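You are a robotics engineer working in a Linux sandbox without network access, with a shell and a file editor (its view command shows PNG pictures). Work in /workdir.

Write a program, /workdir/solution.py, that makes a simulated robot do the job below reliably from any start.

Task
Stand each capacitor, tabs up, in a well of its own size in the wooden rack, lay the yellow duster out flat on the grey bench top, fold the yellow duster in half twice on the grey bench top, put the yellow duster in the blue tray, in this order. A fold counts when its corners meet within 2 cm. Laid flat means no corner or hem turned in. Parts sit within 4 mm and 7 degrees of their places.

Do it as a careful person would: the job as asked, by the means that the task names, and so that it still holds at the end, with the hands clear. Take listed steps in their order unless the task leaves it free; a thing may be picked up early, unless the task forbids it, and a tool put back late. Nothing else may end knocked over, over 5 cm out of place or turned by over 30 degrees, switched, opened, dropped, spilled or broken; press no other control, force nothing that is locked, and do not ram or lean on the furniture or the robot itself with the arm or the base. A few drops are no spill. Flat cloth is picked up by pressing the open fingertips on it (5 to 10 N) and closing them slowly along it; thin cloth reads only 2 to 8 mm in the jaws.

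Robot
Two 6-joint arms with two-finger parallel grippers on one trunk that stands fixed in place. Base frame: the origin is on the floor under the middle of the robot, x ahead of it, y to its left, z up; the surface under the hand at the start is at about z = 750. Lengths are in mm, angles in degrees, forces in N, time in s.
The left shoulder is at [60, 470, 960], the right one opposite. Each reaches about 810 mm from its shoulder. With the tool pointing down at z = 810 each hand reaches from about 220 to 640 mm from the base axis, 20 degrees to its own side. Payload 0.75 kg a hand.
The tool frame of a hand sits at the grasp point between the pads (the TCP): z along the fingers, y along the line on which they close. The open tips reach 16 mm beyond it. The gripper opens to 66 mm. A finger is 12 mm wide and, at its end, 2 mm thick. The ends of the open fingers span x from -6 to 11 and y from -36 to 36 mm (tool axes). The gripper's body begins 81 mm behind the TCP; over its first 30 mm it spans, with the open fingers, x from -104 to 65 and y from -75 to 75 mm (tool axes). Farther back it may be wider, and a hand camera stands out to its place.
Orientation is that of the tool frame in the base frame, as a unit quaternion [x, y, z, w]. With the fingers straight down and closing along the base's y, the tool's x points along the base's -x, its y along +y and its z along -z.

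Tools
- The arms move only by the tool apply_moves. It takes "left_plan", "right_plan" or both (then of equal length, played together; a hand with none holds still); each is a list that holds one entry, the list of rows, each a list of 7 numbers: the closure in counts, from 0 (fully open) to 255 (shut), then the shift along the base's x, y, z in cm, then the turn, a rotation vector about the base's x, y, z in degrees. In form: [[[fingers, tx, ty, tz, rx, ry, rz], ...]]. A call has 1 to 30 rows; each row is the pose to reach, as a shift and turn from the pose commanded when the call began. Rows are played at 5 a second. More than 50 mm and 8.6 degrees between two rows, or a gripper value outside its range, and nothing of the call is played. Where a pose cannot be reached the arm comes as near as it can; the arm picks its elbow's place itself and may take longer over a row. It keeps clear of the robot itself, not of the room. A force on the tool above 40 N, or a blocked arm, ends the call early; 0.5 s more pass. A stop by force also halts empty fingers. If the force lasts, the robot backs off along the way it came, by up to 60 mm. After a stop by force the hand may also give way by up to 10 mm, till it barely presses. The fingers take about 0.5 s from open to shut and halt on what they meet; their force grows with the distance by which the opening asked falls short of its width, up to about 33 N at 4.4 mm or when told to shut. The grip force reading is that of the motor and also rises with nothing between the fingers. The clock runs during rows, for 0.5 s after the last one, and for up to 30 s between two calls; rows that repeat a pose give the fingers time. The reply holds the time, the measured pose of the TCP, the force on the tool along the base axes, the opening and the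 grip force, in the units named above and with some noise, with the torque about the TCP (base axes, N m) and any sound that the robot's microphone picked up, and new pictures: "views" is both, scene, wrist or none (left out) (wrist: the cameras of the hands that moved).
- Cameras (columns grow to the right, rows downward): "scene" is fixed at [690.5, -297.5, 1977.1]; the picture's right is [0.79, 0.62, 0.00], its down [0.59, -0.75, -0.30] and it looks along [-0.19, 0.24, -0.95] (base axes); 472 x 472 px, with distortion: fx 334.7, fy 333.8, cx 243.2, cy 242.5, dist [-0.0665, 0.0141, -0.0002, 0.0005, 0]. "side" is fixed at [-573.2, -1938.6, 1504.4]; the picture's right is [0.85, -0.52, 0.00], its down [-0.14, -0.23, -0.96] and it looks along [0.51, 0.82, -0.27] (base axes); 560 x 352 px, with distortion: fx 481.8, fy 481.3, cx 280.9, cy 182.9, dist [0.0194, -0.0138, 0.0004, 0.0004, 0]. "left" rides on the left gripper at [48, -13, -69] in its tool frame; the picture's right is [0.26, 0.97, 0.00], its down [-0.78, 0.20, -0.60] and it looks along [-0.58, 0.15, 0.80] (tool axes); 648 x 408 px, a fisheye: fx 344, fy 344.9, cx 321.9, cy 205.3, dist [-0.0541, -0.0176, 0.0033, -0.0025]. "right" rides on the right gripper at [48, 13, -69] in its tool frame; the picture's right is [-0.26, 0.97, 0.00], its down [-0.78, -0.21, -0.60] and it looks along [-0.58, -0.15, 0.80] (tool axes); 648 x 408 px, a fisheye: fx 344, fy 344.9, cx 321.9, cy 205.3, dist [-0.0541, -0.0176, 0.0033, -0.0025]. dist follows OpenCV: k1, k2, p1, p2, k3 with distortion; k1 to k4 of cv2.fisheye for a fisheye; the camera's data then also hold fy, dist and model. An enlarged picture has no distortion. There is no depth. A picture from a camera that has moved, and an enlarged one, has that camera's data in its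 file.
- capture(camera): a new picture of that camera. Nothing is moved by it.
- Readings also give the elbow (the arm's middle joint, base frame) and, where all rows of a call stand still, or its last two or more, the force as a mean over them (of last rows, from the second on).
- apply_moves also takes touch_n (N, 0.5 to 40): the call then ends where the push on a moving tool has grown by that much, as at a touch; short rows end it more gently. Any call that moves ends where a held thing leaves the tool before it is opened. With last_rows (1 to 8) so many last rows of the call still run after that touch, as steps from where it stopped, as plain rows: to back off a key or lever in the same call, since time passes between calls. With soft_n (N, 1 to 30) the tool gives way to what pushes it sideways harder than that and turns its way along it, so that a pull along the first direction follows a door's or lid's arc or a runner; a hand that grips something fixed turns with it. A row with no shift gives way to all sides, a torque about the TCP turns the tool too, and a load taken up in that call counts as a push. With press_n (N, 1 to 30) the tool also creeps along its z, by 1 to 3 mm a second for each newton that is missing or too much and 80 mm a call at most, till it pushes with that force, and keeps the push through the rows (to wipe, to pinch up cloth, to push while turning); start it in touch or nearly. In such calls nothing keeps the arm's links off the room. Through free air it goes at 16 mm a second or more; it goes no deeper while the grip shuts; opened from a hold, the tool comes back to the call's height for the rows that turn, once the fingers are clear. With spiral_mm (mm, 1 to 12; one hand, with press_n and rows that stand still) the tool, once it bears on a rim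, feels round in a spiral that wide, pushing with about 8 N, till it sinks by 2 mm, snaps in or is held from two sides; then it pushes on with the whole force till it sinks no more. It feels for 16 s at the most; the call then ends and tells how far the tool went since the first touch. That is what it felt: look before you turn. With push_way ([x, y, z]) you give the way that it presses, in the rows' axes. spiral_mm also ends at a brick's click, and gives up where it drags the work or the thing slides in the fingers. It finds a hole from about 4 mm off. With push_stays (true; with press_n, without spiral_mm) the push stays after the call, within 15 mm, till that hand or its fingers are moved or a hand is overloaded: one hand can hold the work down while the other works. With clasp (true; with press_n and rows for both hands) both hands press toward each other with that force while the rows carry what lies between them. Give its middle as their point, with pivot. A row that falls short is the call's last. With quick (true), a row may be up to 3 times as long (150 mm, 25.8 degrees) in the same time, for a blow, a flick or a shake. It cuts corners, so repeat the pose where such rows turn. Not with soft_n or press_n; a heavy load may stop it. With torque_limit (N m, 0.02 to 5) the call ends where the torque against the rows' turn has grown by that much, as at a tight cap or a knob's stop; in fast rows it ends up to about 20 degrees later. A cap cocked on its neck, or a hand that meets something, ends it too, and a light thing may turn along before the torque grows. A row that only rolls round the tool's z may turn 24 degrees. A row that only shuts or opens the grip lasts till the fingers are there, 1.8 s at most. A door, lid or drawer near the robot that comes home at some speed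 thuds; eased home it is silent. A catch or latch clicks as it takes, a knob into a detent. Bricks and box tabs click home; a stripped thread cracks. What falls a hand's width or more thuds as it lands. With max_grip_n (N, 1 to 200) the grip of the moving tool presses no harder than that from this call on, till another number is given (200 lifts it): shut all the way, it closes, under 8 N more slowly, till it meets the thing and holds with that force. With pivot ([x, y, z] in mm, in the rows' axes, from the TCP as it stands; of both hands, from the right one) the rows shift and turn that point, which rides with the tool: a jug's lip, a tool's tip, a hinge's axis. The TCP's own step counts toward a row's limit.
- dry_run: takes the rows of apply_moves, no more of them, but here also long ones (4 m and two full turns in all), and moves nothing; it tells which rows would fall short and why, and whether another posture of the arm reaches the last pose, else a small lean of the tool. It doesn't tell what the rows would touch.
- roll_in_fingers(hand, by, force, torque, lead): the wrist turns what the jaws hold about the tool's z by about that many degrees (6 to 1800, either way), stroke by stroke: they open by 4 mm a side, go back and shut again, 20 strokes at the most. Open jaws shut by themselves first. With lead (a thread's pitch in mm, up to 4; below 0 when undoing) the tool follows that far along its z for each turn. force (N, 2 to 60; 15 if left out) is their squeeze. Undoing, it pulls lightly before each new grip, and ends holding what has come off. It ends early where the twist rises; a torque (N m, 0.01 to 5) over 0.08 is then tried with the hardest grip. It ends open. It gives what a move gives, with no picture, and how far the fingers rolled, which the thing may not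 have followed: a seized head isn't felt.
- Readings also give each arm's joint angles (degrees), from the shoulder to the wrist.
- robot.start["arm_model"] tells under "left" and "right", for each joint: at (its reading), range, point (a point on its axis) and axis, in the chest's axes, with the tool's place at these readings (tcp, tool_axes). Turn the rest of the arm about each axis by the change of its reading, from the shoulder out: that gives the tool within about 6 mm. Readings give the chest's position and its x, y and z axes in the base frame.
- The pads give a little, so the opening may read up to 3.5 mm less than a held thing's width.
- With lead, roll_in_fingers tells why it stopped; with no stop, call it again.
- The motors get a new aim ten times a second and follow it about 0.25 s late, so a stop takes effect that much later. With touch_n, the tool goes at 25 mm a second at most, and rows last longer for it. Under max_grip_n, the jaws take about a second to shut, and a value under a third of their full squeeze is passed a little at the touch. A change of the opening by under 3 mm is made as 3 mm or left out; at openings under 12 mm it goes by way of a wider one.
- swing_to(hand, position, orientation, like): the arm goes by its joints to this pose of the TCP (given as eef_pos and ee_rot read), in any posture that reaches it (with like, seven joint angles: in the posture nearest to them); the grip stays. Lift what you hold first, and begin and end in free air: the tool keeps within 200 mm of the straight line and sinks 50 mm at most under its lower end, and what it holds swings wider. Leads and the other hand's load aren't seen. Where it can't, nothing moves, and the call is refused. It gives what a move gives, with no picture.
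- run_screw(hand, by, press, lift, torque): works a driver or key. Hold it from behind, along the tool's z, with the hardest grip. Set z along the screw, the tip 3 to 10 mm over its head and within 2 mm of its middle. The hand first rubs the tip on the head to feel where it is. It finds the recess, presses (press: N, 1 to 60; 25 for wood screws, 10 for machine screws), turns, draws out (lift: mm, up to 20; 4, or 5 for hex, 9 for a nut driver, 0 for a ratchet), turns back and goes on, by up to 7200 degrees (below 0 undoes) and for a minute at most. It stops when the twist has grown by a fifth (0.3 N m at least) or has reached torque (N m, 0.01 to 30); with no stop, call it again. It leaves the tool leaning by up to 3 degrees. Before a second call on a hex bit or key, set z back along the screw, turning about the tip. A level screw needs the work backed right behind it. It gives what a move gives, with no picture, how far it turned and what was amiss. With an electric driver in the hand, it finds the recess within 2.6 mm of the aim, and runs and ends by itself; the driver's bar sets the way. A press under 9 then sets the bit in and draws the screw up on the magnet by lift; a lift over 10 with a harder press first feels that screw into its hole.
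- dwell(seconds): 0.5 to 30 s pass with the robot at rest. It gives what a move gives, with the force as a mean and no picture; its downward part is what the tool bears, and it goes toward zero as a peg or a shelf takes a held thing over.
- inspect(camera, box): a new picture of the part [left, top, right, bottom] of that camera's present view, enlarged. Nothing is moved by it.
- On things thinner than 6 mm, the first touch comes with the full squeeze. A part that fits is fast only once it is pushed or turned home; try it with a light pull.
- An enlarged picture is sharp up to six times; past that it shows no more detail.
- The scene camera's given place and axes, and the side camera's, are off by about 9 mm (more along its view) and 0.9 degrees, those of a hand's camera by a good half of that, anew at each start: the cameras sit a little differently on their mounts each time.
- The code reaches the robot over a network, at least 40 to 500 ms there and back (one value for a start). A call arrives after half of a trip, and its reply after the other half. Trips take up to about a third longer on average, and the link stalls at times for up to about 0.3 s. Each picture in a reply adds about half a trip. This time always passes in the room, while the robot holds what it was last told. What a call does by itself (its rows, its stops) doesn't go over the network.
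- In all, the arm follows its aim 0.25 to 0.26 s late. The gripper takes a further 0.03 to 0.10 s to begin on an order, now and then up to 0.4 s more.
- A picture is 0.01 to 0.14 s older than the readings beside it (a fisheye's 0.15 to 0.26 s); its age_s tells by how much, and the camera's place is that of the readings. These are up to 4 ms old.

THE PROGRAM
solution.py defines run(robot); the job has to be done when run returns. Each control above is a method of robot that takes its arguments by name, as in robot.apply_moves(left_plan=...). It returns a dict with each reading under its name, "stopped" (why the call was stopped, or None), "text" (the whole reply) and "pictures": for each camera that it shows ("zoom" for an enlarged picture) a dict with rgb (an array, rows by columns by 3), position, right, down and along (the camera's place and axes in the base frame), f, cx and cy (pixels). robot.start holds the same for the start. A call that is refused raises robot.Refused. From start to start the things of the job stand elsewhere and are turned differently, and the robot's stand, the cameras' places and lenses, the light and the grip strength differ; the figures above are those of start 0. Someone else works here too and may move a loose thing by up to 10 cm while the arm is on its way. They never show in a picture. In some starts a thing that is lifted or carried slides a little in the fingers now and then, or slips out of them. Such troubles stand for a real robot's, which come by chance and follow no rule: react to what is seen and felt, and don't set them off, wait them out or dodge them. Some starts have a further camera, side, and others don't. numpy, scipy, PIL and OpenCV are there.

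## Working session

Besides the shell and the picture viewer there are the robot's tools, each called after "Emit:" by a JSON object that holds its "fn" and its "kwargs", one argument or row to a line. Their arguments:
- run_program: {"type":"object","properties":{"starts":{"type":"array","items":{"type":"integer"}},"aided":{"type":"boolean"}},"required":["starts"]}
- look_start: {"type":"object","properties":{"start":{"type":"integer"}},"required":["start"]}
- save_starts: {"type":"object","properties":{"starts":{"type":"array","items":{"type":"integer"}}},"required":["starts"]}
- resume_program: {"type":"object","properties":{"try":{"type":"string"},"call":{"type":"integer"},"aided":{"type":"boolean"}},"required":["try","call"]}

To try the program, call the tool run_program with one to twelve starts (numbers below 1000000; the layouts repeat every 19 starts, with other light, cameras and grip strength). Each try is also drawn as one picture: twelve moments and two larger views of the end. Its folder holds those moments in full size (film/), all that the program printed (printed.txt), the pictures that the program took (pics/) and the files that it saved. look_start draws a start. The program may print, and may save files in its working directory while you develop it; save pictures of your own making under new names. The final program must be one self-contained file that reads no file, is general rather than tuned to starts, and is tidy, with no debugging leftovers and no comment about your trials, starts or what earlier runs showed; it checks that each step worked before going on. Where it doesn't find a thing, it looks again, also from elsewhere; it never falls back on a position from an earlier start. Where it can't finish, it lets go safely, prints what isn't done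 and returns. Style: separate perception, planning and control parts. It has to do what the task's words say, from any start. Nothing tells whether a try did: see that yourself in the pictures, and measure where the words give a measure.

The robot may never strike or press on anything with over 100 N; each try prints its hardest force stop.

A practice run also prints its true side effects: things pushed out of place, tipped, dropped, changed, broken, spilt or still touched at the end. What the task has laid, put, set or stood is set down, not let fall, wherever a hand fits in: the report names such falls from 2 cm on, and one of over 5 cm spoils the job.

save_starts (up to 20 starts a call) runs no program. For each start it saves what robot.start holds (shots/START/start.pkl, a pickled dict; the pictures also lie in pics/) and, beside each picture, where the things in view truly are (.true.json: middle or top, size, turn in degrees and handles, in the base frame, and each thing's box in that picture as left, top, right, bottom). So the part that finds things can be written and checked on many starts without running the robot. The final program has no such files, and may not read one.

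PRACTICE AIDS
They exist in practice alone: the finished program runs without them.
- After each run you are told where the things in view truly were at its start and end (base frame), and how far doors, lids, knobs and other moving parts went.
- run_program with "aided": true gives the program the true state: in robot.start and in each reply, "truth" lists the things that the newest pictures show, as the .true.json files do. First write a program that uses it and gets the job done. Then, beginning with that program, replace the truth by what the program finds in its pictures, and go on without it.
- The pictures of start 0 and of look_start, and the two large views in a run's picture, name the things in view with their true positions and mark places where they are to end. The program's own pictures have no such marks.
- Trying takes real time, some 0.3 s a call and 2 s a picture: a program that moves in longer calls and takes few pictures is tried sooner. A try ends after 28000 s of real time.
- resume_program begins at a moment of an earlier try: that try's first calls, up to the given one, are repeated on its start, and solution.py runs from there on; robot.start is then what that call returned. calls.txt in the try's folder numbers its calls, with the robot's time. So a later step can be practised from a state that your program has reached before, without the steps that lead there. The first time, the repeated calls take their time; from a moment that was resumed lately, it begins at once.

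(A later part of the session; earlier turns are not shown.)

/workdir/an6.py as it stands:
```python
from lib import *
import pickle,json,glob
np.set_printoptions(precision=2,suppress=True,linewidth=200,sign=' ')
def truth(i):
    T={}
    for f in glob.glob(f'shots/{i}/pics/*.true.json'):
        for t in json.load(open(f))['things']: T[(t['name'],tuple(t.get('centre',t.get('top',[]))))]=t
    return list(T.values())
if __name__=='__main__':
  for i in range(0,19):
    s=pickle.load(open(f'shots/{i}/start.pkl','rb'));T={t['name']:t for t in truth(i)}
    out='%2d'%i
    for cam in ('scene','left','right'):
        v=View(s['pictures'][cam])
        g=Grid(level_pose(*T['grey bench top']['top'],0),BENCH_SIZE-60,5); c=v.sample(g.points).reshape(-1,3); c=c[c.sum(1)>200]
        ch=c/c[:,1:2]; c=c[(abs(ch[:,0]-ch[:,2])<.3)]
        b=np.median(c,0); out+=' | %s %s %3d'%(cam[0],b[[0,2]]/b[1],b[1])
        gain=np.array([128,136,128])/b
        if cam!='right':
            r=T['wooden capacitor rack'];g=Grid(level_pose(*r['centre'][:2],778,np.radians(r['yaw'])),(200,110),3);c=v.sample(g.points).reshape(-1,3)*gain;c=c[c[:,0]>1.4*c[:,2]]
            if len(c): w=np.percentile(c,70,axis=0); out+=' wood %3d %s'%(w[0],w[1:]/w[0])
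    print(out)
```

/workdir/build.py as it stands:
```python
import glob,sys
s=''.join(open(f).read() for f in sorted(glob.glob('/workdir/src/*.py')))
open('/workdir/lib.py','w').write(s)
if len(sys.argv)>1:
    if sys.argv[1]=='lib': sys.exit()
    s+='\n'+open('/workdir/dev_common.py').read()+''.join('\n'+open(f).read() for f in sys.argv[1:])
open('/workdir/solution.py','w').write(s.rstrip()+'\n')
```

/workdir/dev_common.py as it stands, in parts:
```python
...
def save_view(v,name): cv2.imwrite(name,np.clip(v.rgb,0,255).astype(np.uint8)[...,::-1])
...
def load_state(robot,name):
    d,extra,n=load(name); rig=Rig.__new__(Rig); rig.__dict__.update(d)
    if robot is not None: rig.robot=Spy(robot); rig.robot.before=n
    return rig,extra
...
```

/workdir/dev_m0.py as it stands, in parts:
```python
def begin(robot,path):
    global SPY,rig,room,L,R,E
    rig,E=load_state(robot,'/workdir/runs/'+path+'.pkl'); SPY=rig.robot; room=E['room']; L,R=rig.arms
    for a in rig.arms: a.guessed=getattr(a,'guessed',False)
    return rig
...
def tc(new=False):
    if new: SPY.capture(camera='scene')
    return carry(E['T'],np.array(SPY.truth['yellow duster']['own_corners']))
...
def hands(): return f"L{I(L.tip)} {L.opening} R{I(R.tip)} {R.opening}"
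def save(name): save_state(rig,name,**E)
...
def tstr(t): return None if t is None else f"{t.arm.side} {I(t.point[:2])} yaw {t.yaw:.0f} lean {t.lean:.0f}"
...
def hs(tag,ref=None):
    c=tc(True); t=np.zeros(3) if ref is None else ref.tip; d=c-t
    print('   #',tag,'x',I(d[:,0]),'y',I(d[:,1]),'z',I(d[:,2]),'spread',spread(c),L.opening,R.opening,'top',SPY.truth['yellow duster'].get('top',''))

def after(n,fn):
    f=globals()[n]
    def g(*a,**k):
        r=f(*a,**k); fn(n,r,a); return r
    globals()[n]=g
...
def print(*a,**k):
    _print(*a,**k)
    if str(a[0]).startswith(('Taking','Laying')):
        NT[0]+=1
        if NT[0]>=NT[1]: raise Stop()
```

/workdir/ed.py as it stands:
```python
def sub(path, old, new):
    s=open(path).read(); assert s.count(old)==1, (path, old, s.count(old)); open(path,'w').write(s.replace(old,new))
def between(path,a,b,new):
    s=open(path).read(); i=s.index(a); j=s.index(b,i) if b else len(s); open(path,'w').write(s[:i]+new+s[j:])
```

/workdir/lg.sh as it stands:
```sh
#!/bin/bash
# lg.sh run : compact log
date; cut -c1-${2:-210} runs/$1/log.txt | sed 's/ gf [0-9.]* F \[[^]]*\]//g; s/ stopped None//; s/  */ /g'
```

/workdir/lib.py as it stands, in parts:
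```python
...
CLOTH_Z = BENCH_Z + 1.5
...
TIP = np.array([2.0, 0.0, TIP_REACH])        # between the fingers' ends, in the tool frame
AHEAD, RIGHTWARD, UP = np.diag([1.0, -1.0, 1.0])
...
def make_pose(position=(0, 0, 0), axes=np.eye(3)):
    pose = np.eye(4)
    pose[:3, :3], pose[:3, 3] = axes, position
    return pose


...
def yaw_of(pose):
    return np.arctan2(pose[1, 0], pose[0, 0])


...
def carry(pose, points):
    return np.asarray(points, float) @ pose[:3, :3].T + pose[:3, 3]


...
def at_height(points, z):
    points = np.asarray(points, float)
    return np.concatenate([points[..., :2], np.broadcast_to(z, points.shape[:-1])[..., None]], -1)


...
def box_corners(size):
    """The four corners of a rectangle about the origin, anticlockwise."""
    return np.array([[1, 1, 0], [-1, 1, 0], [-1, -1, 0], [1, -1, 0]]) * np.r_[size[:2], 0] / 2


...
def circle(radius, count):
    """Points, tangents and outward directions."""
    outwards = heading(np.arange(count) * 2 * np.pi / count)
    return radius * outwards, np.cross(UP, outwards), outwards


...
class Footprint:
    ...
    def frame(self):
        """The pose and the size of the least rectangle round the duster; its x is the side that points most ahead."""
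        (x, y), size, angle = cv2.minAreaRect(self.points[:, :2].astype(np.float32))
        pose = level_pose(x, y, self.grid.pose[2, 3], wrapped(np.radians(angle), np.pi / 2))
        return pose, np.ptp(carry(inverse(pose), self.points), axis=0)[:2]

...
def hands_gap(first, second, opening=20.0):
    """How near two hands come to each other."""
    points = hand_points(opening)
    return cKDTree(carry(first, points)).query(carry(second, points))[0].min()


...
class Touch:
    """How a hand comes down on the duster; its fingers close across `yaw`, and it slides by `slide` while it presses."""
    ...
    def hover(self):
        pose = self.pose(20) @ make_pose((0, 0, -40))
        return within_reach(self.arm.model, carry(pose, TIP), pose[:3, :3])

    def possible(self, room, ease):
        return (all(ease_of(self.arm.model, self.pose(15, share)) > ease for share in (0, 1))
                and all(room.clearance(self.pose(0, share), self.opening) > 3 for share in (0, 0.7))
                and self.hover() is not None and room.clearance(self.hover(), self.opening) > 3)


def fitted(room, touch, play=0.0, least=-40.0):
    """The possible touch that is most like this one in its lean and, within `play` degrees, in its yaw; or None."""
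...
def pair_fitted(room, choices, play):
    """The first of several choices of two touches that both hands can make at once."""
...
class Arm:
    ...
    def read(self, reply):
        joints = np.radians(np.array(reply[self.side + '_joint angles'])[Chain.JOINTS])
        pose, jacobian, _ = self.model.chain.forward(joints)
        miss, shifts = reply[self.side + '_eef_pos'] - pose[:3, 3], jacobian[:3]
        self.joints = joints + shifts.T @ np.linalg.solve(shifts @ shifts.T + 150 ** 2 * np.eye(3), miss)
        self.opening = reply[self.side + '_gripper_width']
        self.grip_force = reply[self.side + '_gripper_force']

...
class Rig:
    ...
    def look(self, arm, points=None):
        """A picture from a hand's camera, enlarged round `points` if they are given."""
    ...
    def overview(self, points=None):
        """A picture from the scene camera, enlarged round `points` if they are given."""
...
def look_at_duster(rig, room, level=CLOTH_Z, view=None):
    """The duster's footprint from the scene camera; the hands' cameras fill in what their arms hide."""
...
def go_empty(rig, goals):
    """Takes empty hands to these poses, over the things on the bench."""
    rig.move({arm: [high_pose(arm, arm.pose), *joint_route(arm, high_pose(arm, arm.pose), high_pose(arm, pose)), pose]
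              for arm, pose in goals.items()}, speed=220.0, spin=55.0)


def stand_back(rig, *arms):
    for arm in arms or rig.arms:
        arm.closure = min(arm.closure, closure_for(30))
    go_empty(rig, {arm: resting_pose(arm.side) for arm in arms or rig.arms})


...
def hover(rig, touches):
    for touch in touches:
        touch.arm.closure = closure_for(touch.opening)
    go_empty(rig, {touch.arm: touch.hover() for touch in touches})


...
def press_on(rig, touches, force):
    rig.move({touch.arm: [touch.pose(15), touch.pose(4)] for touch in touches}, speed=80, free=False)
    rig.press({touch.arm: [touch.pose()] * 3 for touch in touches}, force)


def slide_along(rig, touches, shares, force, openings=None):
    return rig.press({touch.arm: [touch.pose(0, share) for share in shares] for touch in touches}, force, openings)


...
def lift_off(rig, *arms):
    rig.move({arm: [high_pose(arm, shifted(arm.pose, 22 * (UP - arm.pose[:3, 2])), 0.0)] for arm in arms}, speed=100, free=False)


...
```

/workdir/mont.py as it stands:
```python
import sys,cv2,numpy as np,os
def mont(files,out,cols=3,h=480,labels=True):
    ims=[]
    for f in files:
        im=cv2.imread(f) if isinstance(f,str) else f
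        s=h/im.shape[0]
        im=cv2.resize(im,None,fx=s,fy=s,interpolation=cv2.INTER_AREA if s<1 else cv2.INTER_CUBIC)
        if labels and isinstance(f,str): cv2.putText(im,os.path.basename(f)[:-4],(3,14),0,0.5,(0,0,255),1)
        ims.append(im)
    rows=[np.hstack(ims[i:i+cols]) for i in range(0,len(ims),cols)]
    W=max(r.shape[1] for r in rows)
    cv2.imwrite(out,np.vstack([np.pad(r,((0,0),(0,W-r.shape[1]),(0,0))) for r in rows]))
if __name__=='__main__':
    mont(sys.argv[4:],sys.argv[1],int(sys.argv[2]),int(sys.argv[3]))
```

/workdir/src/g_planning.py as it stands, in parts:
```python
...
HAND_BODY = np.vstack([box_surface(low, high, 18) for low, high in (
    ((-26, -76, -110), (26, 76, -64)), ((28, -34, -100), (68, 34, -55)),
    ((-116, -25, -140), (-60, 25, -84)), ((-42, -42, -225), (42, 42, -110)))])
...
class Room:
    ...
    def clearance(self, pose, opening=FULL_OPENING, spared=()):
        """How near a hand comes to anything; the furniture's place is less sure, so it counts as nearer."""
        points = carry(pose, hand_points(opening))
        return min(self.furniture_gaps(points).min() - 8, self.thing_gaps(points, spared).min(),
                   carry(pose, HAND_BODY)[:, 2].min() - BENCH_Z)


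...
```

```bash
cd /workdir && for r in 079 080 081 082 083 084 085 086 087 088 089 090 091 092 093 094 095 096 097; do echo "=== $r"; ./lg.sh ${r}_start13 170 | tail -n +2 | grep -vE "drift|follow_f|STATE" | head -12; done 2>&1 | cut -c1-170 | head -230
```

```text
=== 079
gauge [ 1.84 -3.68 0. 0. 0. -0.03]
 look_at_duster call 271 t 436.4 area 30.0 frame [270, 177] [400, 162]/0.39/2 truth [[519, 86, 751], [571, 33, 763], [300, 71, 752], [401, 160, 751]] spread 274
 lies_flat call 271 t 436.4 False
 first_touch call 271 t 436.4 left [389, 125] yaw 7 lean 5
 pinch_up call 278 t 452.4 L[390, 128, 763] 2.4 R[278, -440, 1004] 65.9
 hang_up call 280 t 464.2 L[397, 34, 1376] 2.4 R[416, -178, 928] 65.9
 find_lowest_corner call 293 t 478.1 [455, -130, 888] truth [404, 31, 943]
 find_lowest_corner call 309 t 499.1 [454, -128, 889] truth [403, 31, 943]
 find_lowest_corner call 325 t 519.8 [454, -128, 890] truth [403, 32, 944]
 take_lowest_corner TROUBLE the fingers miss the lowest corner call 328 t 526.7
Taking the duster up anew: the fingers miss the lowest corner.
 put_down call 334 t 546.5 L[258, 501, 1023] 30.2 R[278, -439, 1005] 65.9
=== 080
gauge [ 1.84 -3.68 0. 0. 0. -0.03]
 put_down call 268 t 434.7 L[257, 500, 1021] 65.9 R[279, -439, 1004] 65.9
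 look_at_duster call 271 t 436.5 area 30.0 frame [270, 177] [400, 162]/0.39/2 truth [[519, 86, 751], [571, 33, 763], [300, 71, 752], [401, 160, 751]] spread 274
 lies_flat call 271 t 436.5 False
 first_touch call 271 t 436.5 left [389, 125] yaw 7 lean 5
 pinch_up call 278 t 455.9 L[390, 129, 762] 3.0 R[278, -440, 1004] 65.9
 hang_up call 281 t 468.8 L[398, 34, 1376] 3.0 R[344, -88, 946] 65.9
 lowest_tip call 287 t 475.0 [465, 16, 948] truth [468, 16, 947]
 lowest_grips call 287 t 475.0 [([462, 12, 967], np.float64(106.36986317505452)), ([458, 12, 967], np.float64(76.4767634416728)), ([459, 13, 967], np.float64(58.89938352
 take_lowest_corner call 290 t 480.8 L[398, 34, 1376] 3.0 R[456, 31, 962] 1.6
 hold_level call 291 t 484.9 L[469, 243, 1058] 3.0 R[469, -150, 1058] 1.6
 * hold_level call 292 [[424, -31, 877], [460, -167, 1066], [455, 128, 828], [492, 232, 1055]] L[469, 243, 1058] 3.0 R[469, -150, 1058] 1.6
=== 081
 look_at_duster call 428 t 714.4 area 59.7 frame [200, 306] [475, -129]/0.80/2 [481, 166]/0.65/0 truth [[283, -129, 752], [285, 165, 754], [296, 176, 753], [280, -119, 7
 aim call 430 t 719.2 (True, ['right [298, 29] yaw 0 lean 20'])
TEST row 12 depth 15 op 48.0 F 9 lean 20.0 | top longer [3, -11] lat [10, 11] | read 3.8 2.7 2.7 | gather [8, 10, 30, 26] lift [0, 2, 26, 25]
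 open_pleats call 446 t 747.4 L[257, 500, 1023] 30.5 R[293, 27, 795] 65.9
 look_at_duster call 449 t 750.1 area 56.1 frame [212, 299] [451, 164]/0.67/2 [277, -137]/0.31/1 [459, -131]/0.28/2 truth [[279, -137, 752], [276, 158, 752], [258, 131, 
 aim call 451 t 753.2 (True, ['right [280, -31] yaw 0 lean 20'])
TEST row 5 depth 15 op 48.0 F 13 lean 20.0 | top longer [24, 18] lat [44, -27] | read 6.8 4.1 4.1 | gather [9, 11, 7, 40] lift [2, 1, 5, 45]
 open_pleats call 467 t 782.9 L[257, 500, 1023] 30.5 R[279, -30, 801] 65.9
 look_at_duster call 470 t 785.6 area 54.8 frame [205, 296] [266, -145]/0.57/2 [434, 157]/0.57/1 [430, -139]/0.17/0 truth [[272, -145, 757], [258, 145, 751], [238, 122, 
 aim call 472 t 789.5 (True, ['right [262, 62] yaw 0 lean 4'])
TEST row 19 depth 15 op 48.0 F 9 lean 4.0 | top longer [23, 20] lat [68, -23] | read 4.6 2.4 2.4 | gather [17, 19, 37, 15] lift [1, 3, 43, 5]
 open_pleats call 488 t 818.7 L[256, 500, 1023] 30.5 R[260, 61, 804] 65.9
=== 082
 look_at_duster call 428 t 714.4 area 59.7 frame [200, 306] [475, -129]/0.80/2 [481, 165]/0.65/0 truth [[283, -129, 752], [285, 165, 754], [296, 176, 753], [280, -119, 7
 aim call 430 t 719.2 (True, ['right [298, 29] yaw 0 lean 20'])
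TEST row 12 depth 15 op 60.0 F 12 lean 20.0 | top longer [3, -11] lat [10, 11] | read 7.0 2.4 2.4 | gather [9, 13, 64, 29] lift [1, 2, 15, 30]
 open_pleats call 446 t 749.5 L[257, 500, 1023] 30.5 R[293, 27, 798] 65.9
 look_at_duster call 449 t 752.2 area 56.7 frame [218, 299] [266, -127]/0.46/1 [450, 167]/0.28/2 [270, 167]/0.27/0 [447, -126]/0.23/2 truth [[268, -127, 753], [273, 167,
 aim call 451 t 755.5 (True, ['right [282, -8] yaw 0 lean 20'])
TEST row 5 depth 24 op 48.0 F 9 lean 20.0 | top longer [25, 25] lat [57, -39] | read 7.8 1.9 1.9 | gather [6, 6, 4, 23] lift [1, 0, 1, 31]
 open_pleats call 467 t 794.9 L[257, 500, 1023] 30.5 R[279, -8, 799] 65.9
 look_at_duster call 470 t 797.6 area 55.7 frame [217, 298] [235, -59]/0.78/0 [264, -126]/0.74/1 [446, 168]/0.29/1 [265, 162]/0.25/1 [425, -129]/0.15/1 truth [[266, -126
 aim call 472 t 801.4 (False, ['right [279, 65] yaw 0 lean 20'])
TEST row 19 depth 15 op 36.0 F 9 lean 20.0 | top longer [27, 23] lat [67, -36] | read 3.2 3.0 3.0 | gather [1, 16, 19, 26] lift [1, 1, 38, 28]
 open_pleats call 488 t 825.4 L[257, 500, 1023] 30.5 R[273, 64, 797] 65.9
=== 083
 look_at_duster call 428 t 714.4 area 59.7 frame [200, 306] [475, -129]/0.80/2 [481, 165]/0.65/0 truth [[283, -129, 752], [285, 165, 754], [296, 176, 753], [280, -119, 7
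 second_fold_touches call 428 t 714.4 ['left [462, 20] yaw -1 lean 12', 'right [290, 24] yaw -1 lean 22']
hem [281, 281, 281] corners [[283, -129, 752], [285, 165, 754], [296, 176, 753], [280, -119, 761]]
 pinch_up TROUBLE the duster is not in the fingers call 438 t 731.6
=== 084
 look_at_duster call 428 t 714.4 area 59.7 frame [200, 306] [475, -129]/0.80/2 [481, 165]/0.65/0 truth [[283, -129, 752], [285, 165, 754], [296, 176, 753], [280, -119, 7
 second_fold_touches call 428 t 714.4 ['left [462, 20] yaw -1 lean 12', 'right [290, 24] yaw -1 lean 22']
hem [281, 281, 281] corners [[283, -129, 752], [285, 165, 754], [296, 176, 753], [280, -119, 761]]
 pinch_up TROUBLE the duster is not in the fingers call 438 t 731.9
=== 085
 look_at_duster call 428 t 714.4 area 59.7 frame [200, 306] [475, -129]/0.80/2 [481, 165]/0.65/0 truth [[283, -129, 752], [285, 165, 754], [296, 176, 753], [280, -119, 7
 second_fold_touches call 428 t 714.4 ['left [462, 20] yaw -1 lean 12', 'right [290, 24] yaw -1 lean 22']
hem [281, 281, 281] corners [[283, -129, 752], [285, 165, 754], [296, 176, 753], [280, -119, 761]]
 pinch_up call 442 t 739.6 L[466, 20, 766] 3.8 R[298, 22, 766] 2.4
TEST [] 11 48.0 9 19.0 read 3.8 2.4 gather [[-1, 24], [11, -3], [-11, -32], [-1, 42]]
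 # hang2 x [48, 88, -9, -16] y [-50, 16, -12, -19] z [-155, -155, -124, -106] spread 120 3.8 2.4 top 
 # FOLD2 x [351, 397, 286, 298] y [85, 116, 112, 93] z [751, 775, 751, 751] spread 114 29.7 30.5 top 
=== 086
 look_at_duster call 428 t 714.4 area 59.7 frame [200, 306] [475, -129]/0.80/2 [481, 165]/0.65/0 truth [[283, -129, 752], [285, 165, 754], [296, 176, 753], [280, -119, 7
 second_fold_touches call 428 t 714.4 ['left [462, 20] yaw -1 lean 12', 'right [290, 24] yaw -1 lean 22']
 L[457, 20, 814] 60.5 R[278, 25, 809] 48.3
hem [281, 281, 281] corners [[283, -129, 752], [285, 165, 754], [296, 176, 753], [280, -119, 761]]
 pinch_up call 438 t 736.9 L[476, 17, 777] 6.5 R[297, 23, 770] 48.3
 L[476, 17, 777] 6.5 R[297, 23, 770] 48.3
L 6.5 hem [293, 296, 294] [[24, 4, 1], [30, -3, 1], [31, -5, 1], [24, 4, 0]]
 L[479, 15, 807] 6.5 R[297, 23, 770] 48.3
L at 35 hem [300, 304, 300] [[36, 5, 1], [40, -6, 1], [41, -9, 1], [35, 6, 0]]
 L[479, 15, 807] 6.5 R[296, 23, 771] 48.3
 pinch_up call 451 t 750.6 L[479, 15, 807] 6.5 R[317, 24, 765] 3.5
TEST [12, 35] 11 48.0 9 19.0 read 6.5 3.5 gather [[-11, 19], [-6, -14], [-14, -20], [-14, 26]]
=== 087
 look_at_duster call 428 t 714.4 area 59.7 frame [200, 306] [475, -129]/0.80/2 [481, 165]/0.65/0 truth [[283, -129, 752], [285, 165, 754], [296, 176, 753], [280, -119, 7
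 second_fold_touches call 428 t 714.4 ['left [462, 20] yaw -1 lean 12', 'right [290, 24] yaw -1 lean 22']
 L[457, 20, 816] 60.5 R[278, 26, 810] 48.3
hem [281, 281, 281] corners [[283, -129, 752], [285, 165, 754], [296, 176, 753], [280, -119, 761]]
 pinch_up call 438 t 736.1 L[477, 18, 776] 5.9 R[297, 23, 770] 48.3
 L[477, 18, 776] 5.9 R[297, 23, 770] 48.3
L 5.9 hem [293, 294, 294] [[25, 3, 1], [30, -2, 1], [31, -4, 1], [24, 4, 0]]
 L[480, 15, 811] 5.9 R[297, 23, 770] 48.3
L at 35 hem [301, 304, 302] [[39, 5, 1], [44, -6, 1], [46, -9, 1], [38, 6, 0]]
 L[479, 17, 834] 5.9 R[297, 23, 770] 48.3
L at 60 hem [310, 313, 311] [[58, 9, 1], [57, -10, 1], [60, -15, 1], [56, 9, 0]]
 L[479, 17, 834] 5.9 R[297, 23, 770] 48.3
=== 088
 look_at_duster call 429 t 715.8 area 59.7 frame [200, 306] [475, -129]/0.80/2 [481, 165]/0.65/0 truth [[283, -129, 752], [285, 165, 754], [296, 176, 753], [280, -119, 7
 second_fold_touches call 429 t 715.8 ['left [462, 20] yaw -1 lean 12', 'right [290, 24] yaw -1 lean 22']
 aim call 432 t 721.1 (True, ['left [464, 19] yaw -1 lean 12', 'right [290, 18] yaw -1 lean 22'])
HALVED [[283, -129, 752], [280, -119, 761], [285, 165, 754], [296, 176, 753]] R at [293, 17, 752] centres 23.4
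 L[466, 13, 759] 3.8 R[295, 14, 754] 48.3
 L[462, 20, 777] 3.8 R[295, 14, 754] 48.3
 cone [[11, 1], [10, 1], [14, -1], [15, -4]]
PINCH P 10.0 L[466, 19, 777] 3.8 R[297, 16, 766] 2.2 gather [[7, 14], [1, 29], [16, -2], [0, -21]]
 # hang2 x [72, 70, -4, -22] y [-90, -3, 15, -13] z [-154, -154, -133, -108] spread 131 3.8 2.4 top 
 look_at_duster call 455 t 763.2 area 31.1 frame [219, 165] [475, -24]/0.51/2 [500, 117]/0.32/2 [282, -25]/0.31/1 truth [[371, 40, 751], [368, 139, 752], [299, 134, 751]
 crease_touches call 455 t 763.2 right [390, -12] yaw 0 lean 5
 aim call 457 t 768.0 (True, ['right [394, -12] yaw 0 lean 5'])
=== 089
 look_at_duster call 428 t 714.4 area 59.7 frame [200, 306] [475, -129]/0.80/2 [481, 165]/0.65/0 truth [[283, -129, 752], [285, 165, 754], [296, 176, 753], [280, -119, 7
 second_fold_touches call 428 t 714.4 ['left [462, 20] yaw -1 lean 12', 'right [290, 24] yaw -1 lean 22']
 L[462, 19, 754] 60.5 R[296, 17, 754] 48.3
TEST B 10 2 8 48.0 read [6.8, 2.7] L[461, 18, 780] 3.5 R[302, 18, 788] 2.7 gather [7, 34, -15, -38] ratio 0.31 lifted [6, 33, -15, -37]
=== 090
 look_at_duster call 428 t 714.4 area 59.7 frame [200, 306] [475, -129]/0.80/2 [481, 165]/0.65/0 truth [[283, -129, 752], [285, 165, 754], [296, 176, 753], [280, -119, 7
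 second_fold_touches call 428 t 714.4 ['left [462, 20] yaw -1 lean 12', 'right [290, 24] yaw -1 lean 22']
 L[461, 20, 754] 60.5 R[295, 18, 754] 48.3
TEST B 10 2 2 48.0 read [4.6, 2.2] L[465, 17, 782] 1.9 R[298, 17, 784] 2.4 gather [6, 27, -4, -18] ratio 0.22 lifted [6, 35, -5, -21]
=== 091
 look_at_duster call 428 t 714.4 area 59.7 frame [200, 306] [475, -129]/0.80/2 [481, 165]/0.65/0 truth [[283, -129, 752], [285, 165, 754], [296, 176, 753], [280, -119, 7
 second_fold_touches call 428 t 714.4 ['left [462, 20] yaw -1 lean 12', 'right [290, 24] yaw -1 lean 22']
 pinch_up call 436 t 736.1 L[476, 17, 781] 6.8 R[300, 20, 769] 48.3
 cone [[59, -4], [57, -4], [46, -12], [48, -14]] hem [307, 307, 308]
 L[472, 15, 811] 6.8 R[323, 18, 754] 48.3
TEST S 12 2 8 48.0 read [2.7] L[481, 9, 856] 6.8 R[329, 18, 788] 2.7 gather [23, 36, -7, -18] ratio 0.56 lifted [35, 45, -22, -33]
=== 092
 look_at_duster call 428 t 714.4 area 59.7 frame [200, 306] [475, -129]/0.80/2 [481, 165]/0.65/0 truth [[283, -129, 752], [285, 165, 754], [296, 176, 753], [280, -119, 7
 second_fold_touches call 428 t 714.4 ['left [462, 20] yaw -1 lean 12', 'right [290, 24] yaw -1 lean 22']
 pinch_up call 436 t 735.5 L[475, 17, 775] 5.7 R[300, 19, 769] 48.3
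 cone [[32, 1], [32, 1], [39, -2], [41, -6]] hem [295, 294, 297]
 L[471, 15, 810] 5.7 R[311, 19, 754] 48.3
TEST S 12 2 2 48.0 read [6.2] L[477, 7, 850] 5.9 R[320, 16, 791] 3.2 gather [16, 31, -15, -30] ratio 0.51 lifted [27, 40, -30, -44]
=== 093
 look_at_duster call 428 t 714.4 area 59.7 frame [200, 306] [475, -129]/0.80/2 [481, 165]/0.65/0 truth [[283, -129, 752], [285, 165, 754], [296, 176, 753], [280, -119, 7
 second_fold_touches call 428 t 714.4 ['left [462, 20] yaw -1 lean 12', 'right [290, 24] yaw -1 lean 22']
 L[466, 17, 757] 5.9 R[296, 17, 753] 48.3
 towed L[509, 14, 765] 5.9 R[337, 18, 753] 2.7
TEST 12 7 45 48.0 read 2.7 L[505, 17, 791] 5.9 R[338, 17, 787] 2.4 gather [29, 40, -10, -35] x [21, 26, 31, 13] ratio 0.52 lifted [23, 33, -9, -32]
=== 094
 look_at_duster call 428 t 714.4 area 59.7 frame [200, 306] [475, -129]/0.80/2 [481, 165]/0.65/0 truth [[283, -129, 752], [285, 165, 754], [296, 176, 753], [280, -119, 7
 second_fold_touches call 428 t 714.4 ['left [462, 20] yaw -1 lean 12', 'right [290, 24] yaw -1 lean 22']
 L[465, 19, 755] 3.8 R[293, 19, 755] 48.3
36 None L[485, 19, 766] 3.8 R[305, 17, 758] 35.1 0.0 [[17, 6], [17, 6], [13, -5], [13, -4]]
24 None L[499, 20, 765] 3.8 R[319, 19, 759] 21.9 0.0 [[27, 11], [25, 13], [24, -8], [24, -7]]
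12 None L[514, 20, 767] 3.8 R[333, 20, 760] 11.1 0.1 [[37, 18], [35, 22], [38, -10], [38, -9]]
0 None L[527, 20, 763] 3.8 R[346, 21, 759] 3.5 22.9 [[47, 20], [46, 26], [46, -16], [45, -14]]
L[528, 20, 764] 3.8 R[354, 20, 767] 3.5
again L[529, 20, 765] 3.8 R[345, 17, 750] 0.8
again L[519, 22, 786] 3.8 R[332, 8, 766] 0.8 [[55, 13], [53, 16], [43, -29], [42, -22]]
=== 095
 look_at_duster call 429 t 715.8 area 59.7 frame [200, 306] [475, -129]/0.80/2 [481, 165]/0.65/0 truth [[283, -129, 752], [285, 165, 754], [296, 176, 753], [280, -119, 7
 lies_halved call 429 t 715.8 False
TROUBLE its outline is not as it should be
=== 096
 look_at_duster call 429 t 715.8 area 59.7 frame [200, 306] [475, -129]/0.81/2 [481, 165]/0.65/0 truth [[283, -129, 752], [285, 165, 754], [296, 176, 753], [280, -119, 7
 second_fold_touches call 429 t 715.8 ['left [462, 20] yaw -1 lean 12', 'right [296, 24] yaw -1 lean 22']
 aim call 432 t 721.3 (True, ['left [463, 20] yaw -1 lean 12', 'right [296, 20] yaw -1 lean 22'])
 press (11, 7) L[463, 18, 754] 60.2 R[300, 18, 754] 48.3 None
 press 11 L[462, 20, 754] 6.2 R[300, 18, 754] 48.1 None
 press 2 L[462, 20, 754] 5.7 R[300, 18, 754] 47.8 None
 press -1 L[467, 16, 760] 5.7 R[299, 18, 754] 47.8 None
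 gather L[467, 16, 760] 5.7 R[299, 18, 754] 47.8 moved [[11, -1], [11, 0], [11, -2], [12, -5]]
 press (0, 7) L[554, 10, 765] 2.7 R[380, 16, 754] 2.7 None
 press 2 L[557, 13, 765] 2.7 R[386, 18, 755] 2.7 None
 press -1 L[559, 15, 765] 2.7 R[390, 19, 758] 2.7 None
 # carry_duster x [354, 368, 366, 356] y [-103, 148, 140, -87] z [752, 751, 754, 758] spread 251 2.7 2.7 top 
=== 097
 look_at_duster call 429 t 715.8 area 59.7 frame [200, 306] [475, -129]/0.80/2 [481, 165]/0.65/0 truth [[283, -129, 752], [285, 165, 754], [296, 176, 753], [280, -119, 7
 aim call 432 t 721.2 (True, ['left [451, 20] yaw 0 lean 9', 'right [289, 20] yaw 0 lean 19'])
 hem start [ 281.2 281.2 281.2]
 press 4 L[451, 19, 789] 60.5 R[279, 22, 811] 48.3 None
 press 4 L[460, 20, 789] 60.5 R[279, 22, 811] 48.3 None
 drag L[460, 20, 789] 60.5 R[279, 22, 811] 48.3 moved [[0, 0], [0, 0], [0, 0], [0, 0]]
 hem drag [ 281.2 281.2 281.2]
 press 4 L[470, 20, 789] 60.5 R[279, 22, 811] 48.3 None
 drag L[470, 20, 789] 60.5 R[279, 22, 811] 48.3 moved [[0, 0], [0, 0], [0, 0], [0, 0]]
 hem drag [ 281.2 281.2 281.2]
 press 4 L[478, 19, 789] 60.5 R[279, 21, 811] 48.3 None
 drag L[478, 19, 789] 60.5 R[279, 21, 811] 48.3 moved [[0, 0], [0, 0], [0, 0], [0, 0]]
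```

```bash
cd /workdir
python3 build.py lib && (time python3 an41.py 2>&1 | tail -25); cat an41.py | head -70; grep -n "def hand_points" -A32 src/*.py | head -60
```

```text
   yaw 114 13 left () ('r', array([ 441.,   92.]), 57, 32) (-2, 'lay', 'right', array([624., -96., 764.])) (42, 'lay') (25, 'lay', 'left') 101
   yaw 114 1 left () ('r', array([ 441.,   92.]), 57, 32) (-2, 'lay', 'right', array([626., -96., 761.])) (41, 'lay') (25, 'lay', 'left') 102
   yaw 114 11 left () ('r', array([ 417.,   92.]), 57, 26) (3, 'lay', 'right', array([613., -96., 764.])) (43, 'lay') (25, 'lay', 'left') 101
   yaw 114 15 left () ('r', array([ 441.,   92.]), 57, 32) (-2, 'lay', 'right', array([624., -96., 764.])) (42, 'lay') (25, 'lay', 'left') 102
   yaw -116 1 right () ('l', array([441., -56.]), -57, 23) (-2, 'lay', 'right', array([626., -96., 761.])) (41, 'lay') (25, 'lay', 'left') 103
   yaw 69 1 left (False, 'far', -1) ('l', array([441., -56.]), -57, 23) (22, 'diag', 'left', array([ 280.,  241.,  775.])) (211, 'apex') (31, 'diag', 'left') 72
   yaw 114 1 left (False,) ('r', array([ 441.,  122.]), 57, 41) (18, 'apex', 'right', array([ 443.,  125.,  758.])) (212, 'diag') (23, 'apex', 'right') 71
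   yaw -67 1 right (True, 'near', -1) ('l', array([441., -56.]), -57, 23) (-2, 'lay', 'right', array([626., -96., 761.])) (41, 'lay') (25, 'lay', 'left') 104
   yaw -116 11 right () ('l', array([417., -56.]), -57, 20) (3, 'lay', 'right', array([613., -96., 764.])) (43, 'lay') (25, 'lay', 'left') 102
   yaw 69 11 left (False, 'far', -1) ('l', array([417., -56.]), -57, 20) (7, 'diag', 'left', array([ 256.,  241.,  779.])) (211, 'apex') (30, 'diag', 'left') 72
   yaw 114 11 left (False,) ('r', array([ 417.,  122.]), 57, 38) (7, 'diag', 'left', array([ 256.,  241.,  779.])) (211, 'diag') (26, 'apex', 'right') 71
   yaw -67 11 right (True, 'near', -1) ('l', array([417., -56.]), -57, 20) (3, 'lay', 'right', array([613., -96., 764.])) (43, 'lay') (25, 'lay', 'left') 103
# dry run of the cloth plans with a fake robot that follows perfectly
from off import *
import lib
rig,E=load_state(None,'runs/012_start13/racked.pkl'); L,R=rig.arms
rooms=load('rooms.pkl')
class Fake(Rig):
    def know_command(s,a): pass
    def move(s,routes,speed=160,spin=36,free=True):
        arms=list(routes); timed=timed_rows([[a.pose]+list(routes[a]) for a in arms],speed,spin)
        tr=[a.joints_along(p) for a,p in zip(arms,timed)]
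        s.t+=len(timed[0])*.2+.9
        for k in range(len(timed[0])):
            for a,t in zip(arms,tr): a.joints=t[k]
            for a in arms:
                c=s.room.clearance(a.pose,a.opening if a.closure<250 else 5)
                if c<s.worst[0]: s.worst=(round(c),s.tag,a.side,a.tip.round())
                pit=np.degrees(a.joints[4])
                if pit<s.pitch[0]: s.pitch=(round(pit),s.tag,a.side)
            g=hands_gap(L.pose,R.pose)
            if g<s.gap[0]: s.gap=(round(g),s.tag)
            if s.show and k%s.show==0: print('    ',s.tag,*[(a.tip.round(),a.pose[:3,2].round(2)) for a in s.arms],round(g))
    def press(s,routes,f,openings=None):
        for a in routes:
            a.joints=a.joints_along(routes[a])[-1]
            if openings is not None: o=np.max(openings[-1]); a.closure=closure_for(o); a.opening=max(2,o)
        s.t+=2; return {'stopped':None}
    def grip(s,o,rows=1):
        for a in o: a.closure=closure_for(o[a]); a.opening=max(2,o[a])
rig.__class__=Fake; rig.show=0
def tag(t): rig.tag=t
def fake_view(rig,a):
    class V: position=(a.pose@a.model.seat)[:3,3]
    return V,None
lib.hand_view=fake_view
def rect(x,y,size,yaw=0):
    fp=Footprint.__new__(Footprint); fp.grid=Grid(make_pose((x,y,751.5)),(480,420),1.0)
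    fp.cloth=within(carry(inverse(level_pose(x,y,0,np.radians(yaw))),fp.grid.points),np.array(size,float)); fp.drift=lambda *a:np.zeros(3); return fp
def start(room):
    rig.room=room; rig.worst=(99,); rig.gap=(999,); rig.pitch=(99,); rig.t=0
    for a in rig.arms: a.joints=a.model.joints_for(resting_pose(a.side)); a.closure=0; a.opening=66
def ts(t): return (t.arm.side[0],t.point[:2].round(),round(t.yaw),round(t.lean))
def dry(room,holder,keep=True,apex='near',PICK=1):
    start(room); near,mid=lane(room); dx=room.bench[0,3]-600
    tag('first'); t=any_touch(room,[holder],np.array([389+dx,125 if holder is L else 0,751.5]),40.)
    hover(rig,[t]); pinch_up(rig,[t],7); tag('hang'); hang_up(rig,room,holder); tag('low')
    class Sil:
        def __init__(s,v,h,top): s.origin=v.position; s.left=np.cross(UP,unit(at_height(top-s.origin,0))); s.p=top+(20,10,-462)
        def tips(s,n): return unit(s.p-s.origin)[None]
        def section(s,p): return np.array([-1,1])*(20+PICK*s.left[1]*30)
    lib.Silhouette=Sil
    take_lowest_corner(rig,room,holder); print('   yaw',round(degrees_of(rig.other(holder).pose[:3,2])),end=' '); tag('diag')
    class FP:
        follows=lambda *a:0; drift=lambda *a:np.zeros(3)
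        def corners(s):
            k=holder if apex=='near' else rig.other(holder); p=at_height(k.tip+(195,-k.sign*125,0),751.5); a=unit(at_height(k.tip-p,0))
            return [Corner(p,np.array([a,square_to(a,np.array([0,-k.sign,0.]))]),1,0)]
    lib.look_at_duster=lambda *a:FP()
    t,fp=lay_from_diagonal(rig,room,holder,holder if keep else None)
    tag('apex'); release(rig,t.arm)
    if not keep: release(rig,rig.other(t.arm)); stand_back(rig,rig.other(t.arm))
    aim(rig,[t],fp); pinch_up(rig,[t],7)
    if keep:
        lib.look_afresh=lambda *a:(stand_back(rig),rect(near+200,mid,DUSTER_SIZE))[1]
        tag('raise'); raise_edge(rig,room); tag('lay'); lay_away(rig,room); tag('back'); stand_back(rig)
    else: tag('down'); put_down(rig,room)
    return ts(t),rig.worst,rig.gap,rig.pitch,round(rig.t)
def folds(room,yaw=0):
    start(room); near,mid=lane(room); out=[]
    def see(fp): lib.look_afresh=lambda *a:(stand_back(rig),fp)[1]; return fp
    lib.lies_flat=lambda fp:True; rig.look=lambda a:None; lib.edge_near=lambda v,p,w:p-3*w
src/g_planning.py:29:def hand_points(opening):
src/g_planning.py-30-    return np.vstack([finger_points(opening), HAND_BODY])
src/g_planning.py-31-
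src/g_planning.py-32-
src/g_planning.py-33-def distance_to_block(points, top, size, wall=np.inf):
src/g_planning.py-34-    """From a block that stands on the bench, or from its walls; `top` is the pose of the middle of its upper face."""
src/g_planning.py-35-    local = carry(inverse(top), points)
src/g_planning.py-36-    across = outside(np.abs(local[:, :2]) - size[:2] / 2)
src/g_planning.py-37-    return outside(np.c_[np.maximum(across, -wall - across), local[:, 2]])
src/g_planning.py-38-
src/g_planning.py-39-
src/g_planning.py-40-@dataclass
src/g_planning.py-41-class Room:
src/g_planning.py-42-    """What is known of the things on the bench."""
src/g_planning.py-43-    bench: np.ndarray = None
src/g_planning.py-44-    card: np.ndarray = None
src/g_planning.py-45-    tray: np.ndarray = None
src/g_planning.py-46-    rack: np.ndarray = None
src/g_planning.py-47-    capacitors: list = field(default_factory=list)
src/g_planning.py-48-    tray_wall: float = np.inf                # the tray counts as solid unless a hand is meant to go into it
src/g_planning.py-49-
src/g_planning.py-50-    @property
src/g_planning.py-51-    def wall(self):
src/g_planning.py-52-        return self.bench[1, 3] + BENCH_SIZE[1] / 2 + WALL_GAP
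src/g_planning.py-53-
src/g_planning.py-54-    def well_floor(self, well):
src/g_planning.py-55-        return carry(self.rack, WELLS[well][1]) - WELL_DEPTH * UP
src/g_planning.py-56-
src/g_planning.py-57-    def free_wells(self, kind):
src/g_planning.py-58-        """The wells of this size that no capacitor fills or covers."""
src/g_planning.py-59-        return [well for well, (size, _) in enumerate(WELLS) if size == kind and all(
src/g_planning.py-60-            each.distances(self.well_floor(well)[None] + (WELL_DEPTH + 15) * UP)[0] > kind.radius + 2 for each in self.capacitors)]
src/g_planning.py-61-
real	0m36.923s
user	0m35.523s
sys	0m0.310s
```

```bash
cd /workdir && cat > dev_q1.py <<'E'
def ticket():
    f='/workdir/ticket'; k=int(open(f).read()); open(f,'w').write(str(k+1)); return k
def N(): return SPY.before+len(SPY.log)
def zoom(a,tag='',r=30):
    v=rig.look(a,carry(a.pose,TIP)+r*box_corners(np.array([2.,2]))+5*UP+(-8,0,0)); save_view(v,f'z{N():04d}_{tag}.png')
def spot(a,p,tag,r=40):
    v=rig.look(a,p+r*box_corners(np.array([2.,2]))); save_view(v,f'z{N():04d}_{tag}.png')
def over(tag):
    v=rig.overview(np.array([410,40,760])+circle(200,8)[0]); save_view(v,f'z{N():04d}_{tag}.png')
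after('carry_duster',lambda n,r,a:hs(n))
def squeeze_touches(fp,by,ahead,at=0.,out=118.):
    pose,size=fp.frame()
    return pair_fitted(room,([Touch(a,carry(pose,np.array([at,a.sign*out,0.])),np.degrees(yaw_of(pose))-yaw*a.sign,lean,56.,pose[:3,:3]@(ahead,-a.sign*by/2,0)) for a in rig.arms]
        for yaw,lean in ((90,15.),(90,24.),(70,24.),(45,24.))),0)
def squeeze(fp,by,ahead,F=3,**k):
    ts=squeeze_touches(fp,by,ahead,**k); print([tstr(t) for t in ts])
    hover(rig,ts); press_on(rig,ts,F); print(hands())
    for a,b in ((0,.5),(.5,1)):
        slide_along(rig,ts,np.r_[np.linspace(a,b,5)[1:],b,b],F); print(hands()); hs('sq'); spot(R,(ts[0].point+ts[1].point)/2+(ahead,0,20),'sq',90)
    lift_off(rig,L,R); hs('off'); stand_back(rig); over('arch'); save('arch')
def run(robot):
    begin(robot,'103_start10/03_fold_away'); stand_back(rig)
    try:
        fp=look_at_duster(rig,room); hs('START')
        squeeze(fp,100,30)
        fp=look_at_duster(rig,room); c=tc(); p=c.mean(0)
        t=Touch(R,at_height(p,CLOTH_Z),0,28.,66.); R.closure=0.
        go_empty(rig,{R:t.pose(50)@make_pose((0,0,-40))}); save_view(rig.look(R),f'z{N():04d}_front.png')
    except Trouble as t: print('TROUBLE',t)
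E
python3 build.py dev_m0.py dev_q1.py
```

```text
(no output)
```

Emit:
{"fn": "resume_program", "kwargs": {
  "try": "runs/103_start10",
  "call": 360,
  "aided": true
}}

```text
start 10: the program ran to its end; ended at 635 s after 4 calls; force stops 0; side effects: none; picture: runs/106_start10/film.png
truly, at the start (base frame, mm): wooden capacitor rack middle [543.0, 396.0, 764.0], turned -104.0 degrees; blue capacitor middle [366.0, 269.0, 782.0], turned -74.0 degrees; blue capacitor middle [428.0, 604.0, 782.0], turned -96.0 degrees; white capacitor middle [337.0, 369.0, 785.0], turned -73.0 degrees; white capacitor middle [274.0, 465.0, 785.0], turned -102.0 degrees; silver capacitor middle [297.0, 543.0, 789.0], turned -63.0 degrees; silver capacitor middle [408.0, 390.0, 789.0], turned -90.0 degrees; black capacitor middle [343.0, 469.0, 793.0], turned -111.0 degrees; black capacitor middle [289.0, 273.0, 793.0], turned -110.0 degrees; yellow duster middle [381.0, 66.0, 768.0], its own corners [[467.0, 90.0, 751.0], [519.0, 37.0, 763.0], [248.0, 75.0, 752.0], [349.0, 164.0, 751.0]], 26% lying open; grey bench top top [550.0, 115.0, 750.0], turned 90.0 degrees; duster tray top [400.0, -250.0, 754.0], turned -90.0 degrees; blue tray middle [400.0, -250.0, 765.0], turned -90.0 degrees
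truly, at the end (base frame, mm): wooden capacitor rack middle [544.0, 397.0, 764.0], turned -104.0 degrees; blue capacitor middle [600.0, 474.0, 790.0], turned -54.0 degrees; blue capacitor middle [544.0, 488.0, 790.0], turned 35.0 degrees; white capacitor middle [588.0, 421.0, 793.0], turned -73.0 degrees; white capacitor middle [531.0, 435.0, 793.0], turned -103.0 degrees; silver capacitor middle [516.0, 379.0, 797.0], turned -84.0 degrees; silver capacitor middle [573.0, 365.0, 797.0], turned -90.0 degrees; black capacitor middle [557.0, 305.0, 801.0], turned -121.0 degrees; black capacitor middle [501.0, 319.0, 801.0], turned -100.0 degrees; yellow duster middle [390.0, 33.0, 752.0], its own corners [[302.0, 183.0, 751.0], [295.0, -110.0, 751.0], [292.0, -114.0, 759.0], [298.0, 180.0, 752.0]], 51% lying open; grey bench top top [550.0, 115.0, 750.0], turned 90.0 degrees; duster tray top [400.0, -250.0, 754.0], turned -90.0 degrees; blue tray middle [400.0, -250.0, 765.0], turned -90.0 degrees; wire brush middle [330.0, -750.0, 770.0], turned 160.0 degrees
```

```bash
cd /workdir && ./lg.sh 106_start10; cat > an80.py <<'E'
from off import *
rig,E=load_state(None,'runs/103_start10/03_fold_away.pkl'); L,R=rig.arms; room=E['room']
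for half in (65,75,85):
  for yaw,lean in ((90,15.),(90,24.),(90,32),(70,24.),(70,32),(45,24.),(45,32),(20,20)):
    ts=[Touch(a,np.array([420,34+a.sign*half,751.5]),-yaw*a.sign,lean,56.) for a in rig.arms]
    print(half,yaw,lean,round(hands_gap(*(t.pose() for t in ts),56)),[t.possible(room,3) for t in ts],[round(room.clearance(t.pose(),56)) for t in ts])
print(HAND_BODY.min(0),HAND_BODY.max(0))
E
python3 an80.py; sed -n 1,30p src/g_planning.py
```

```text
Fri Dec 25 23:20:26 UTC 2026
 look_at_duster call 363 t 634.5 area 60.1 frame [202, 303] [291, -117]/0.95/3 [489, -114]/0.85/1 [493, 180]/0.84/1 [295, 183]/0.73/2 truth [[300, 185, 751], [294, -108, 751], [291, -112, 759], [296, 182, 752]
 # START x [300, 294, 291, 296] y [185, -108, -112, 182] z [751, 751, 759, 752] spread 297 30.3 30.3 top 
TROUBLE the hands do not get to their places on the duster
65 90 15.0 0 [np.True_, np.True_] [54, 35]
65 90 24.0 2 [np.True_, np.True_] [42, 21]
65 90 32 27 [np.True_, np.True_] [29, 13]
65 70 24.0 0 [np.True_, np.True_] [42, 16]
65 70 32 16 [np.True_, np.True_] [29, 7]
65 45 24.0 1 [np.True_, np.True_] [42, 22]
65 45 32 22 [False, np.True_] [29, 15]
65 20 20 1 [np.True_, np.True_] [47, 43]
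75 90 15.0 2 [np.True_, np.True_] [54, 28]
75 90 24.0 7 [np.True_, np.True_] [42, 14]
75 90 32 47 [np.True_, False] [29, 3]
75 70 24.0 2 [np.True_, np.True_] [42, 12]
75 70 32 36 [np.True_, False] [29, -1]
75 45 24.0 13 [np.True_, np.True_] [42, 14]
75 45 32 42 [False, np.True_] [29, 5]
75 20 20 5 [np.True_, np.True_] [47, 37]
85 90 15.0 1 [np.True_, np.True_] [54, 25]
85 90 24.0 27 [np.True_, np.True_] [42, 12]
85 90 32 67 [np.True_, False] [29, -1]
85 70 24.0 18 [np.True_, np.True_] [42, 12]
85 70 32 56 [np.True_, False] [29, -1]
85 45 24.0 33 [np.True_, np.True_] [42, 12]
85 45 32 62 [False, False] [29, -1]
85 20 20 25 [np.True_, np.True_] [47, 29]
[-116.  -76. -225.] [ 68.  76. -55.]


# ======================================================================================================
# Planning: what is in the way, and poses that keep clear of it
# ======================================================================================================

STAND_FRONT, STAND_TOP_Z = 178.0, 832.0      # the robot's own stand


def box_surface(low, high, spacing):
    axes = [np.linspace(a, b, int((b - a) / spacing) + 2) for a, b in zip(low, high)]
    points = np.stack(np.meshgrid(*axes), -1).reshape(-1, 3)
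    return points[np.any(np.isclose(points, low) | np.isclose(points, high), 1)]


def finger_points(opening):
    """Points on the two fingers, in the tool frame."""
    depth, across, face, side = (part.ravel() for part in np.meshgrid(
        [16, 8, 0, -10, -20, -32, -45, -60], np.linspace(-1, 1, 5), [0, 1], [-1, 1]))
    width, thickness = np.interp(depth, (-45, 16), (23, 7)), np.interp(depth, (-45, 16), (18, 3))
    return np.stack([2 + across * width, side * (opening / 2 + face * thickness), depth], 1)


HAND_BODY = np.vstack([box_surface(low, high, 18) for low, high in (
    ((-26, -76, -110), (26, 76, -64)), ((28, -34, -100), (68, 34, -55)),
    ((-116, -25, -140), (-60, 25, -84)), ((-42, -42, -225), (42, 42, -110)))])


def hand_points(opening):
    return np.vstack([finger_points(opening), HAND_BODY])
```

```bash
cd /workdir && python3 - <<'E'
from ed import *
sub('dev_q1.py','out=118.','out=130.')
sub('dev_q1.py','((90,15.),(90,24.),(70,24.),(45,24.))','((90,24.),(45,24.),(20,20.))')
sub('dev_q1.py','squeeze(fp,100,30)','squeeze(fp,96,30)')
E
cat > an80.py <<'E'
from off import *
rig,E=load_state(None,'runs/103_start10/03_fold_away.pkl'); L,R=rig.arms; room=E['room']
for yaw,lean in ((90,24.),(45,24.),(20,20.)):
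    ts=[fitted(room,Touch(a,np.array([392,34+a.sign*130,751.5]),-yaw*a.sign,lean,56.,np.array([30,-a.sign*48,0]))) for a in rig.arms]
    print([t and (t.yaw,t.lean) for t in ts],all(ts) and [round(hands_gap(*(t.pose(0,s) for t in ts))) for s in (0,1)])
E
python3 an80.py
```

```text
[(np.float64(-90.0), np.float64(24.0)), (np.float64(90.0), np.float64(24.0))] [117, 21]
[(np.float64(-45.0), np.float64(21.0)), None] False
[(np.float64(-20.0), np.float64(20.0)), None] False
```

```bash
cd /workdir && python3 build.py dev_m0.py dev_q1.py
```

```text
(no output)
```

Emit:
{"fn": "resume_program", "kwargs": {
  "try": "runs/103_start10",
  "call": 360,
  "aided": true
}}

```text
start 10: the program ran to its end; ended at 661 s after 21 calls; force stops 0; side effects: none; picture: runs/107_start10/film.png
truly, at the start (base frame, mm): wooden capacitor rack middle [543.0, 396.0, 764.0], turned -104.0 degrees; blue capacitor middle [366.0, 269.0, 782.0], turned -74.0 degrees; blue capacitor middle [428.0, 604.0, 782.0], turned -96.0 degrees; white capacitor middle [337.0, 369.0, 785.0], turned -73.0 degrees; white capacitor middle [274.0, 465.0, 785.0], turned -102.0 degrees; silver capacitor middle [297.0, 543.0, 789.0], turned -63.0 degrees; silver capacitor middle [408.0, 390.0, 789.0], turned -90.0 degrees; black capacitor middle [343.0, 469.0, 793.0], turned -111.0 degrees; black capacitor middle [289.0, 273.0, 793.0], turned -110.0 degrees; yellow duster middle [381.0, 66.0, 768.0], its own corners [[467.0, 90.0, 751.0], [519.0, 37.0, 763.0], [248.0, 75.0, 752.0], [349.0, 164.0, 751.0]], 26% lying open; grey bench top top [550.0, 115.0, 750.0], turned 90.0 degrees; duster tray top [400.0, -250.0, 754.0], turned -90.0 degrees; blue tray middle [400.0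, -250.0, 765.0], turned -90.0 degrees
truly, at the end (base frame, mm): wooden capacitor rack middle [544.0, 397.0, 764.0], turned -104.0 degrees; blue capacitor middle [600.0, 474.0, 790.0], turned -54.0 degrees; blue capacitor middle [544.0, 488.0, 790.0], turned 35.0 degrees; white capacitor middle [588.0, 421.0, 793.0], turned -73.0 degrees; white capacitor middle [531.0, 435.0, 793.0], turned -103.0 degrees; silver capacitor middle [516.0, 379.0, 797.0], turned -84.0 degrees; silver capacitor middle [573.0, 365.0, 797.0], turned -90.0 degrees; black capacitor middle [557.0, 305.0, 801.0], turned -121.0 degrees; black capacitor middle [501.0, 319.0, 801.0], turned -100.0 degrees; yellow duster middle [416.0, 29.0, 754.0], its own corners [[331.0, 144.0, 751.0], [326.0, -81.0, 751.0], [324.0, -85.0, 759.0], [327.0, 138.0, 752.0]], 39% lying open; grey bench top top [550.0, 115.0, 750.0], turned 90.0 degrees; duster tray top [400.0, -250.0, 754.0], turned -90.0 degrees; blue tray middle [400.0, -250.0, 765.0], turned -90.0 degrees
```

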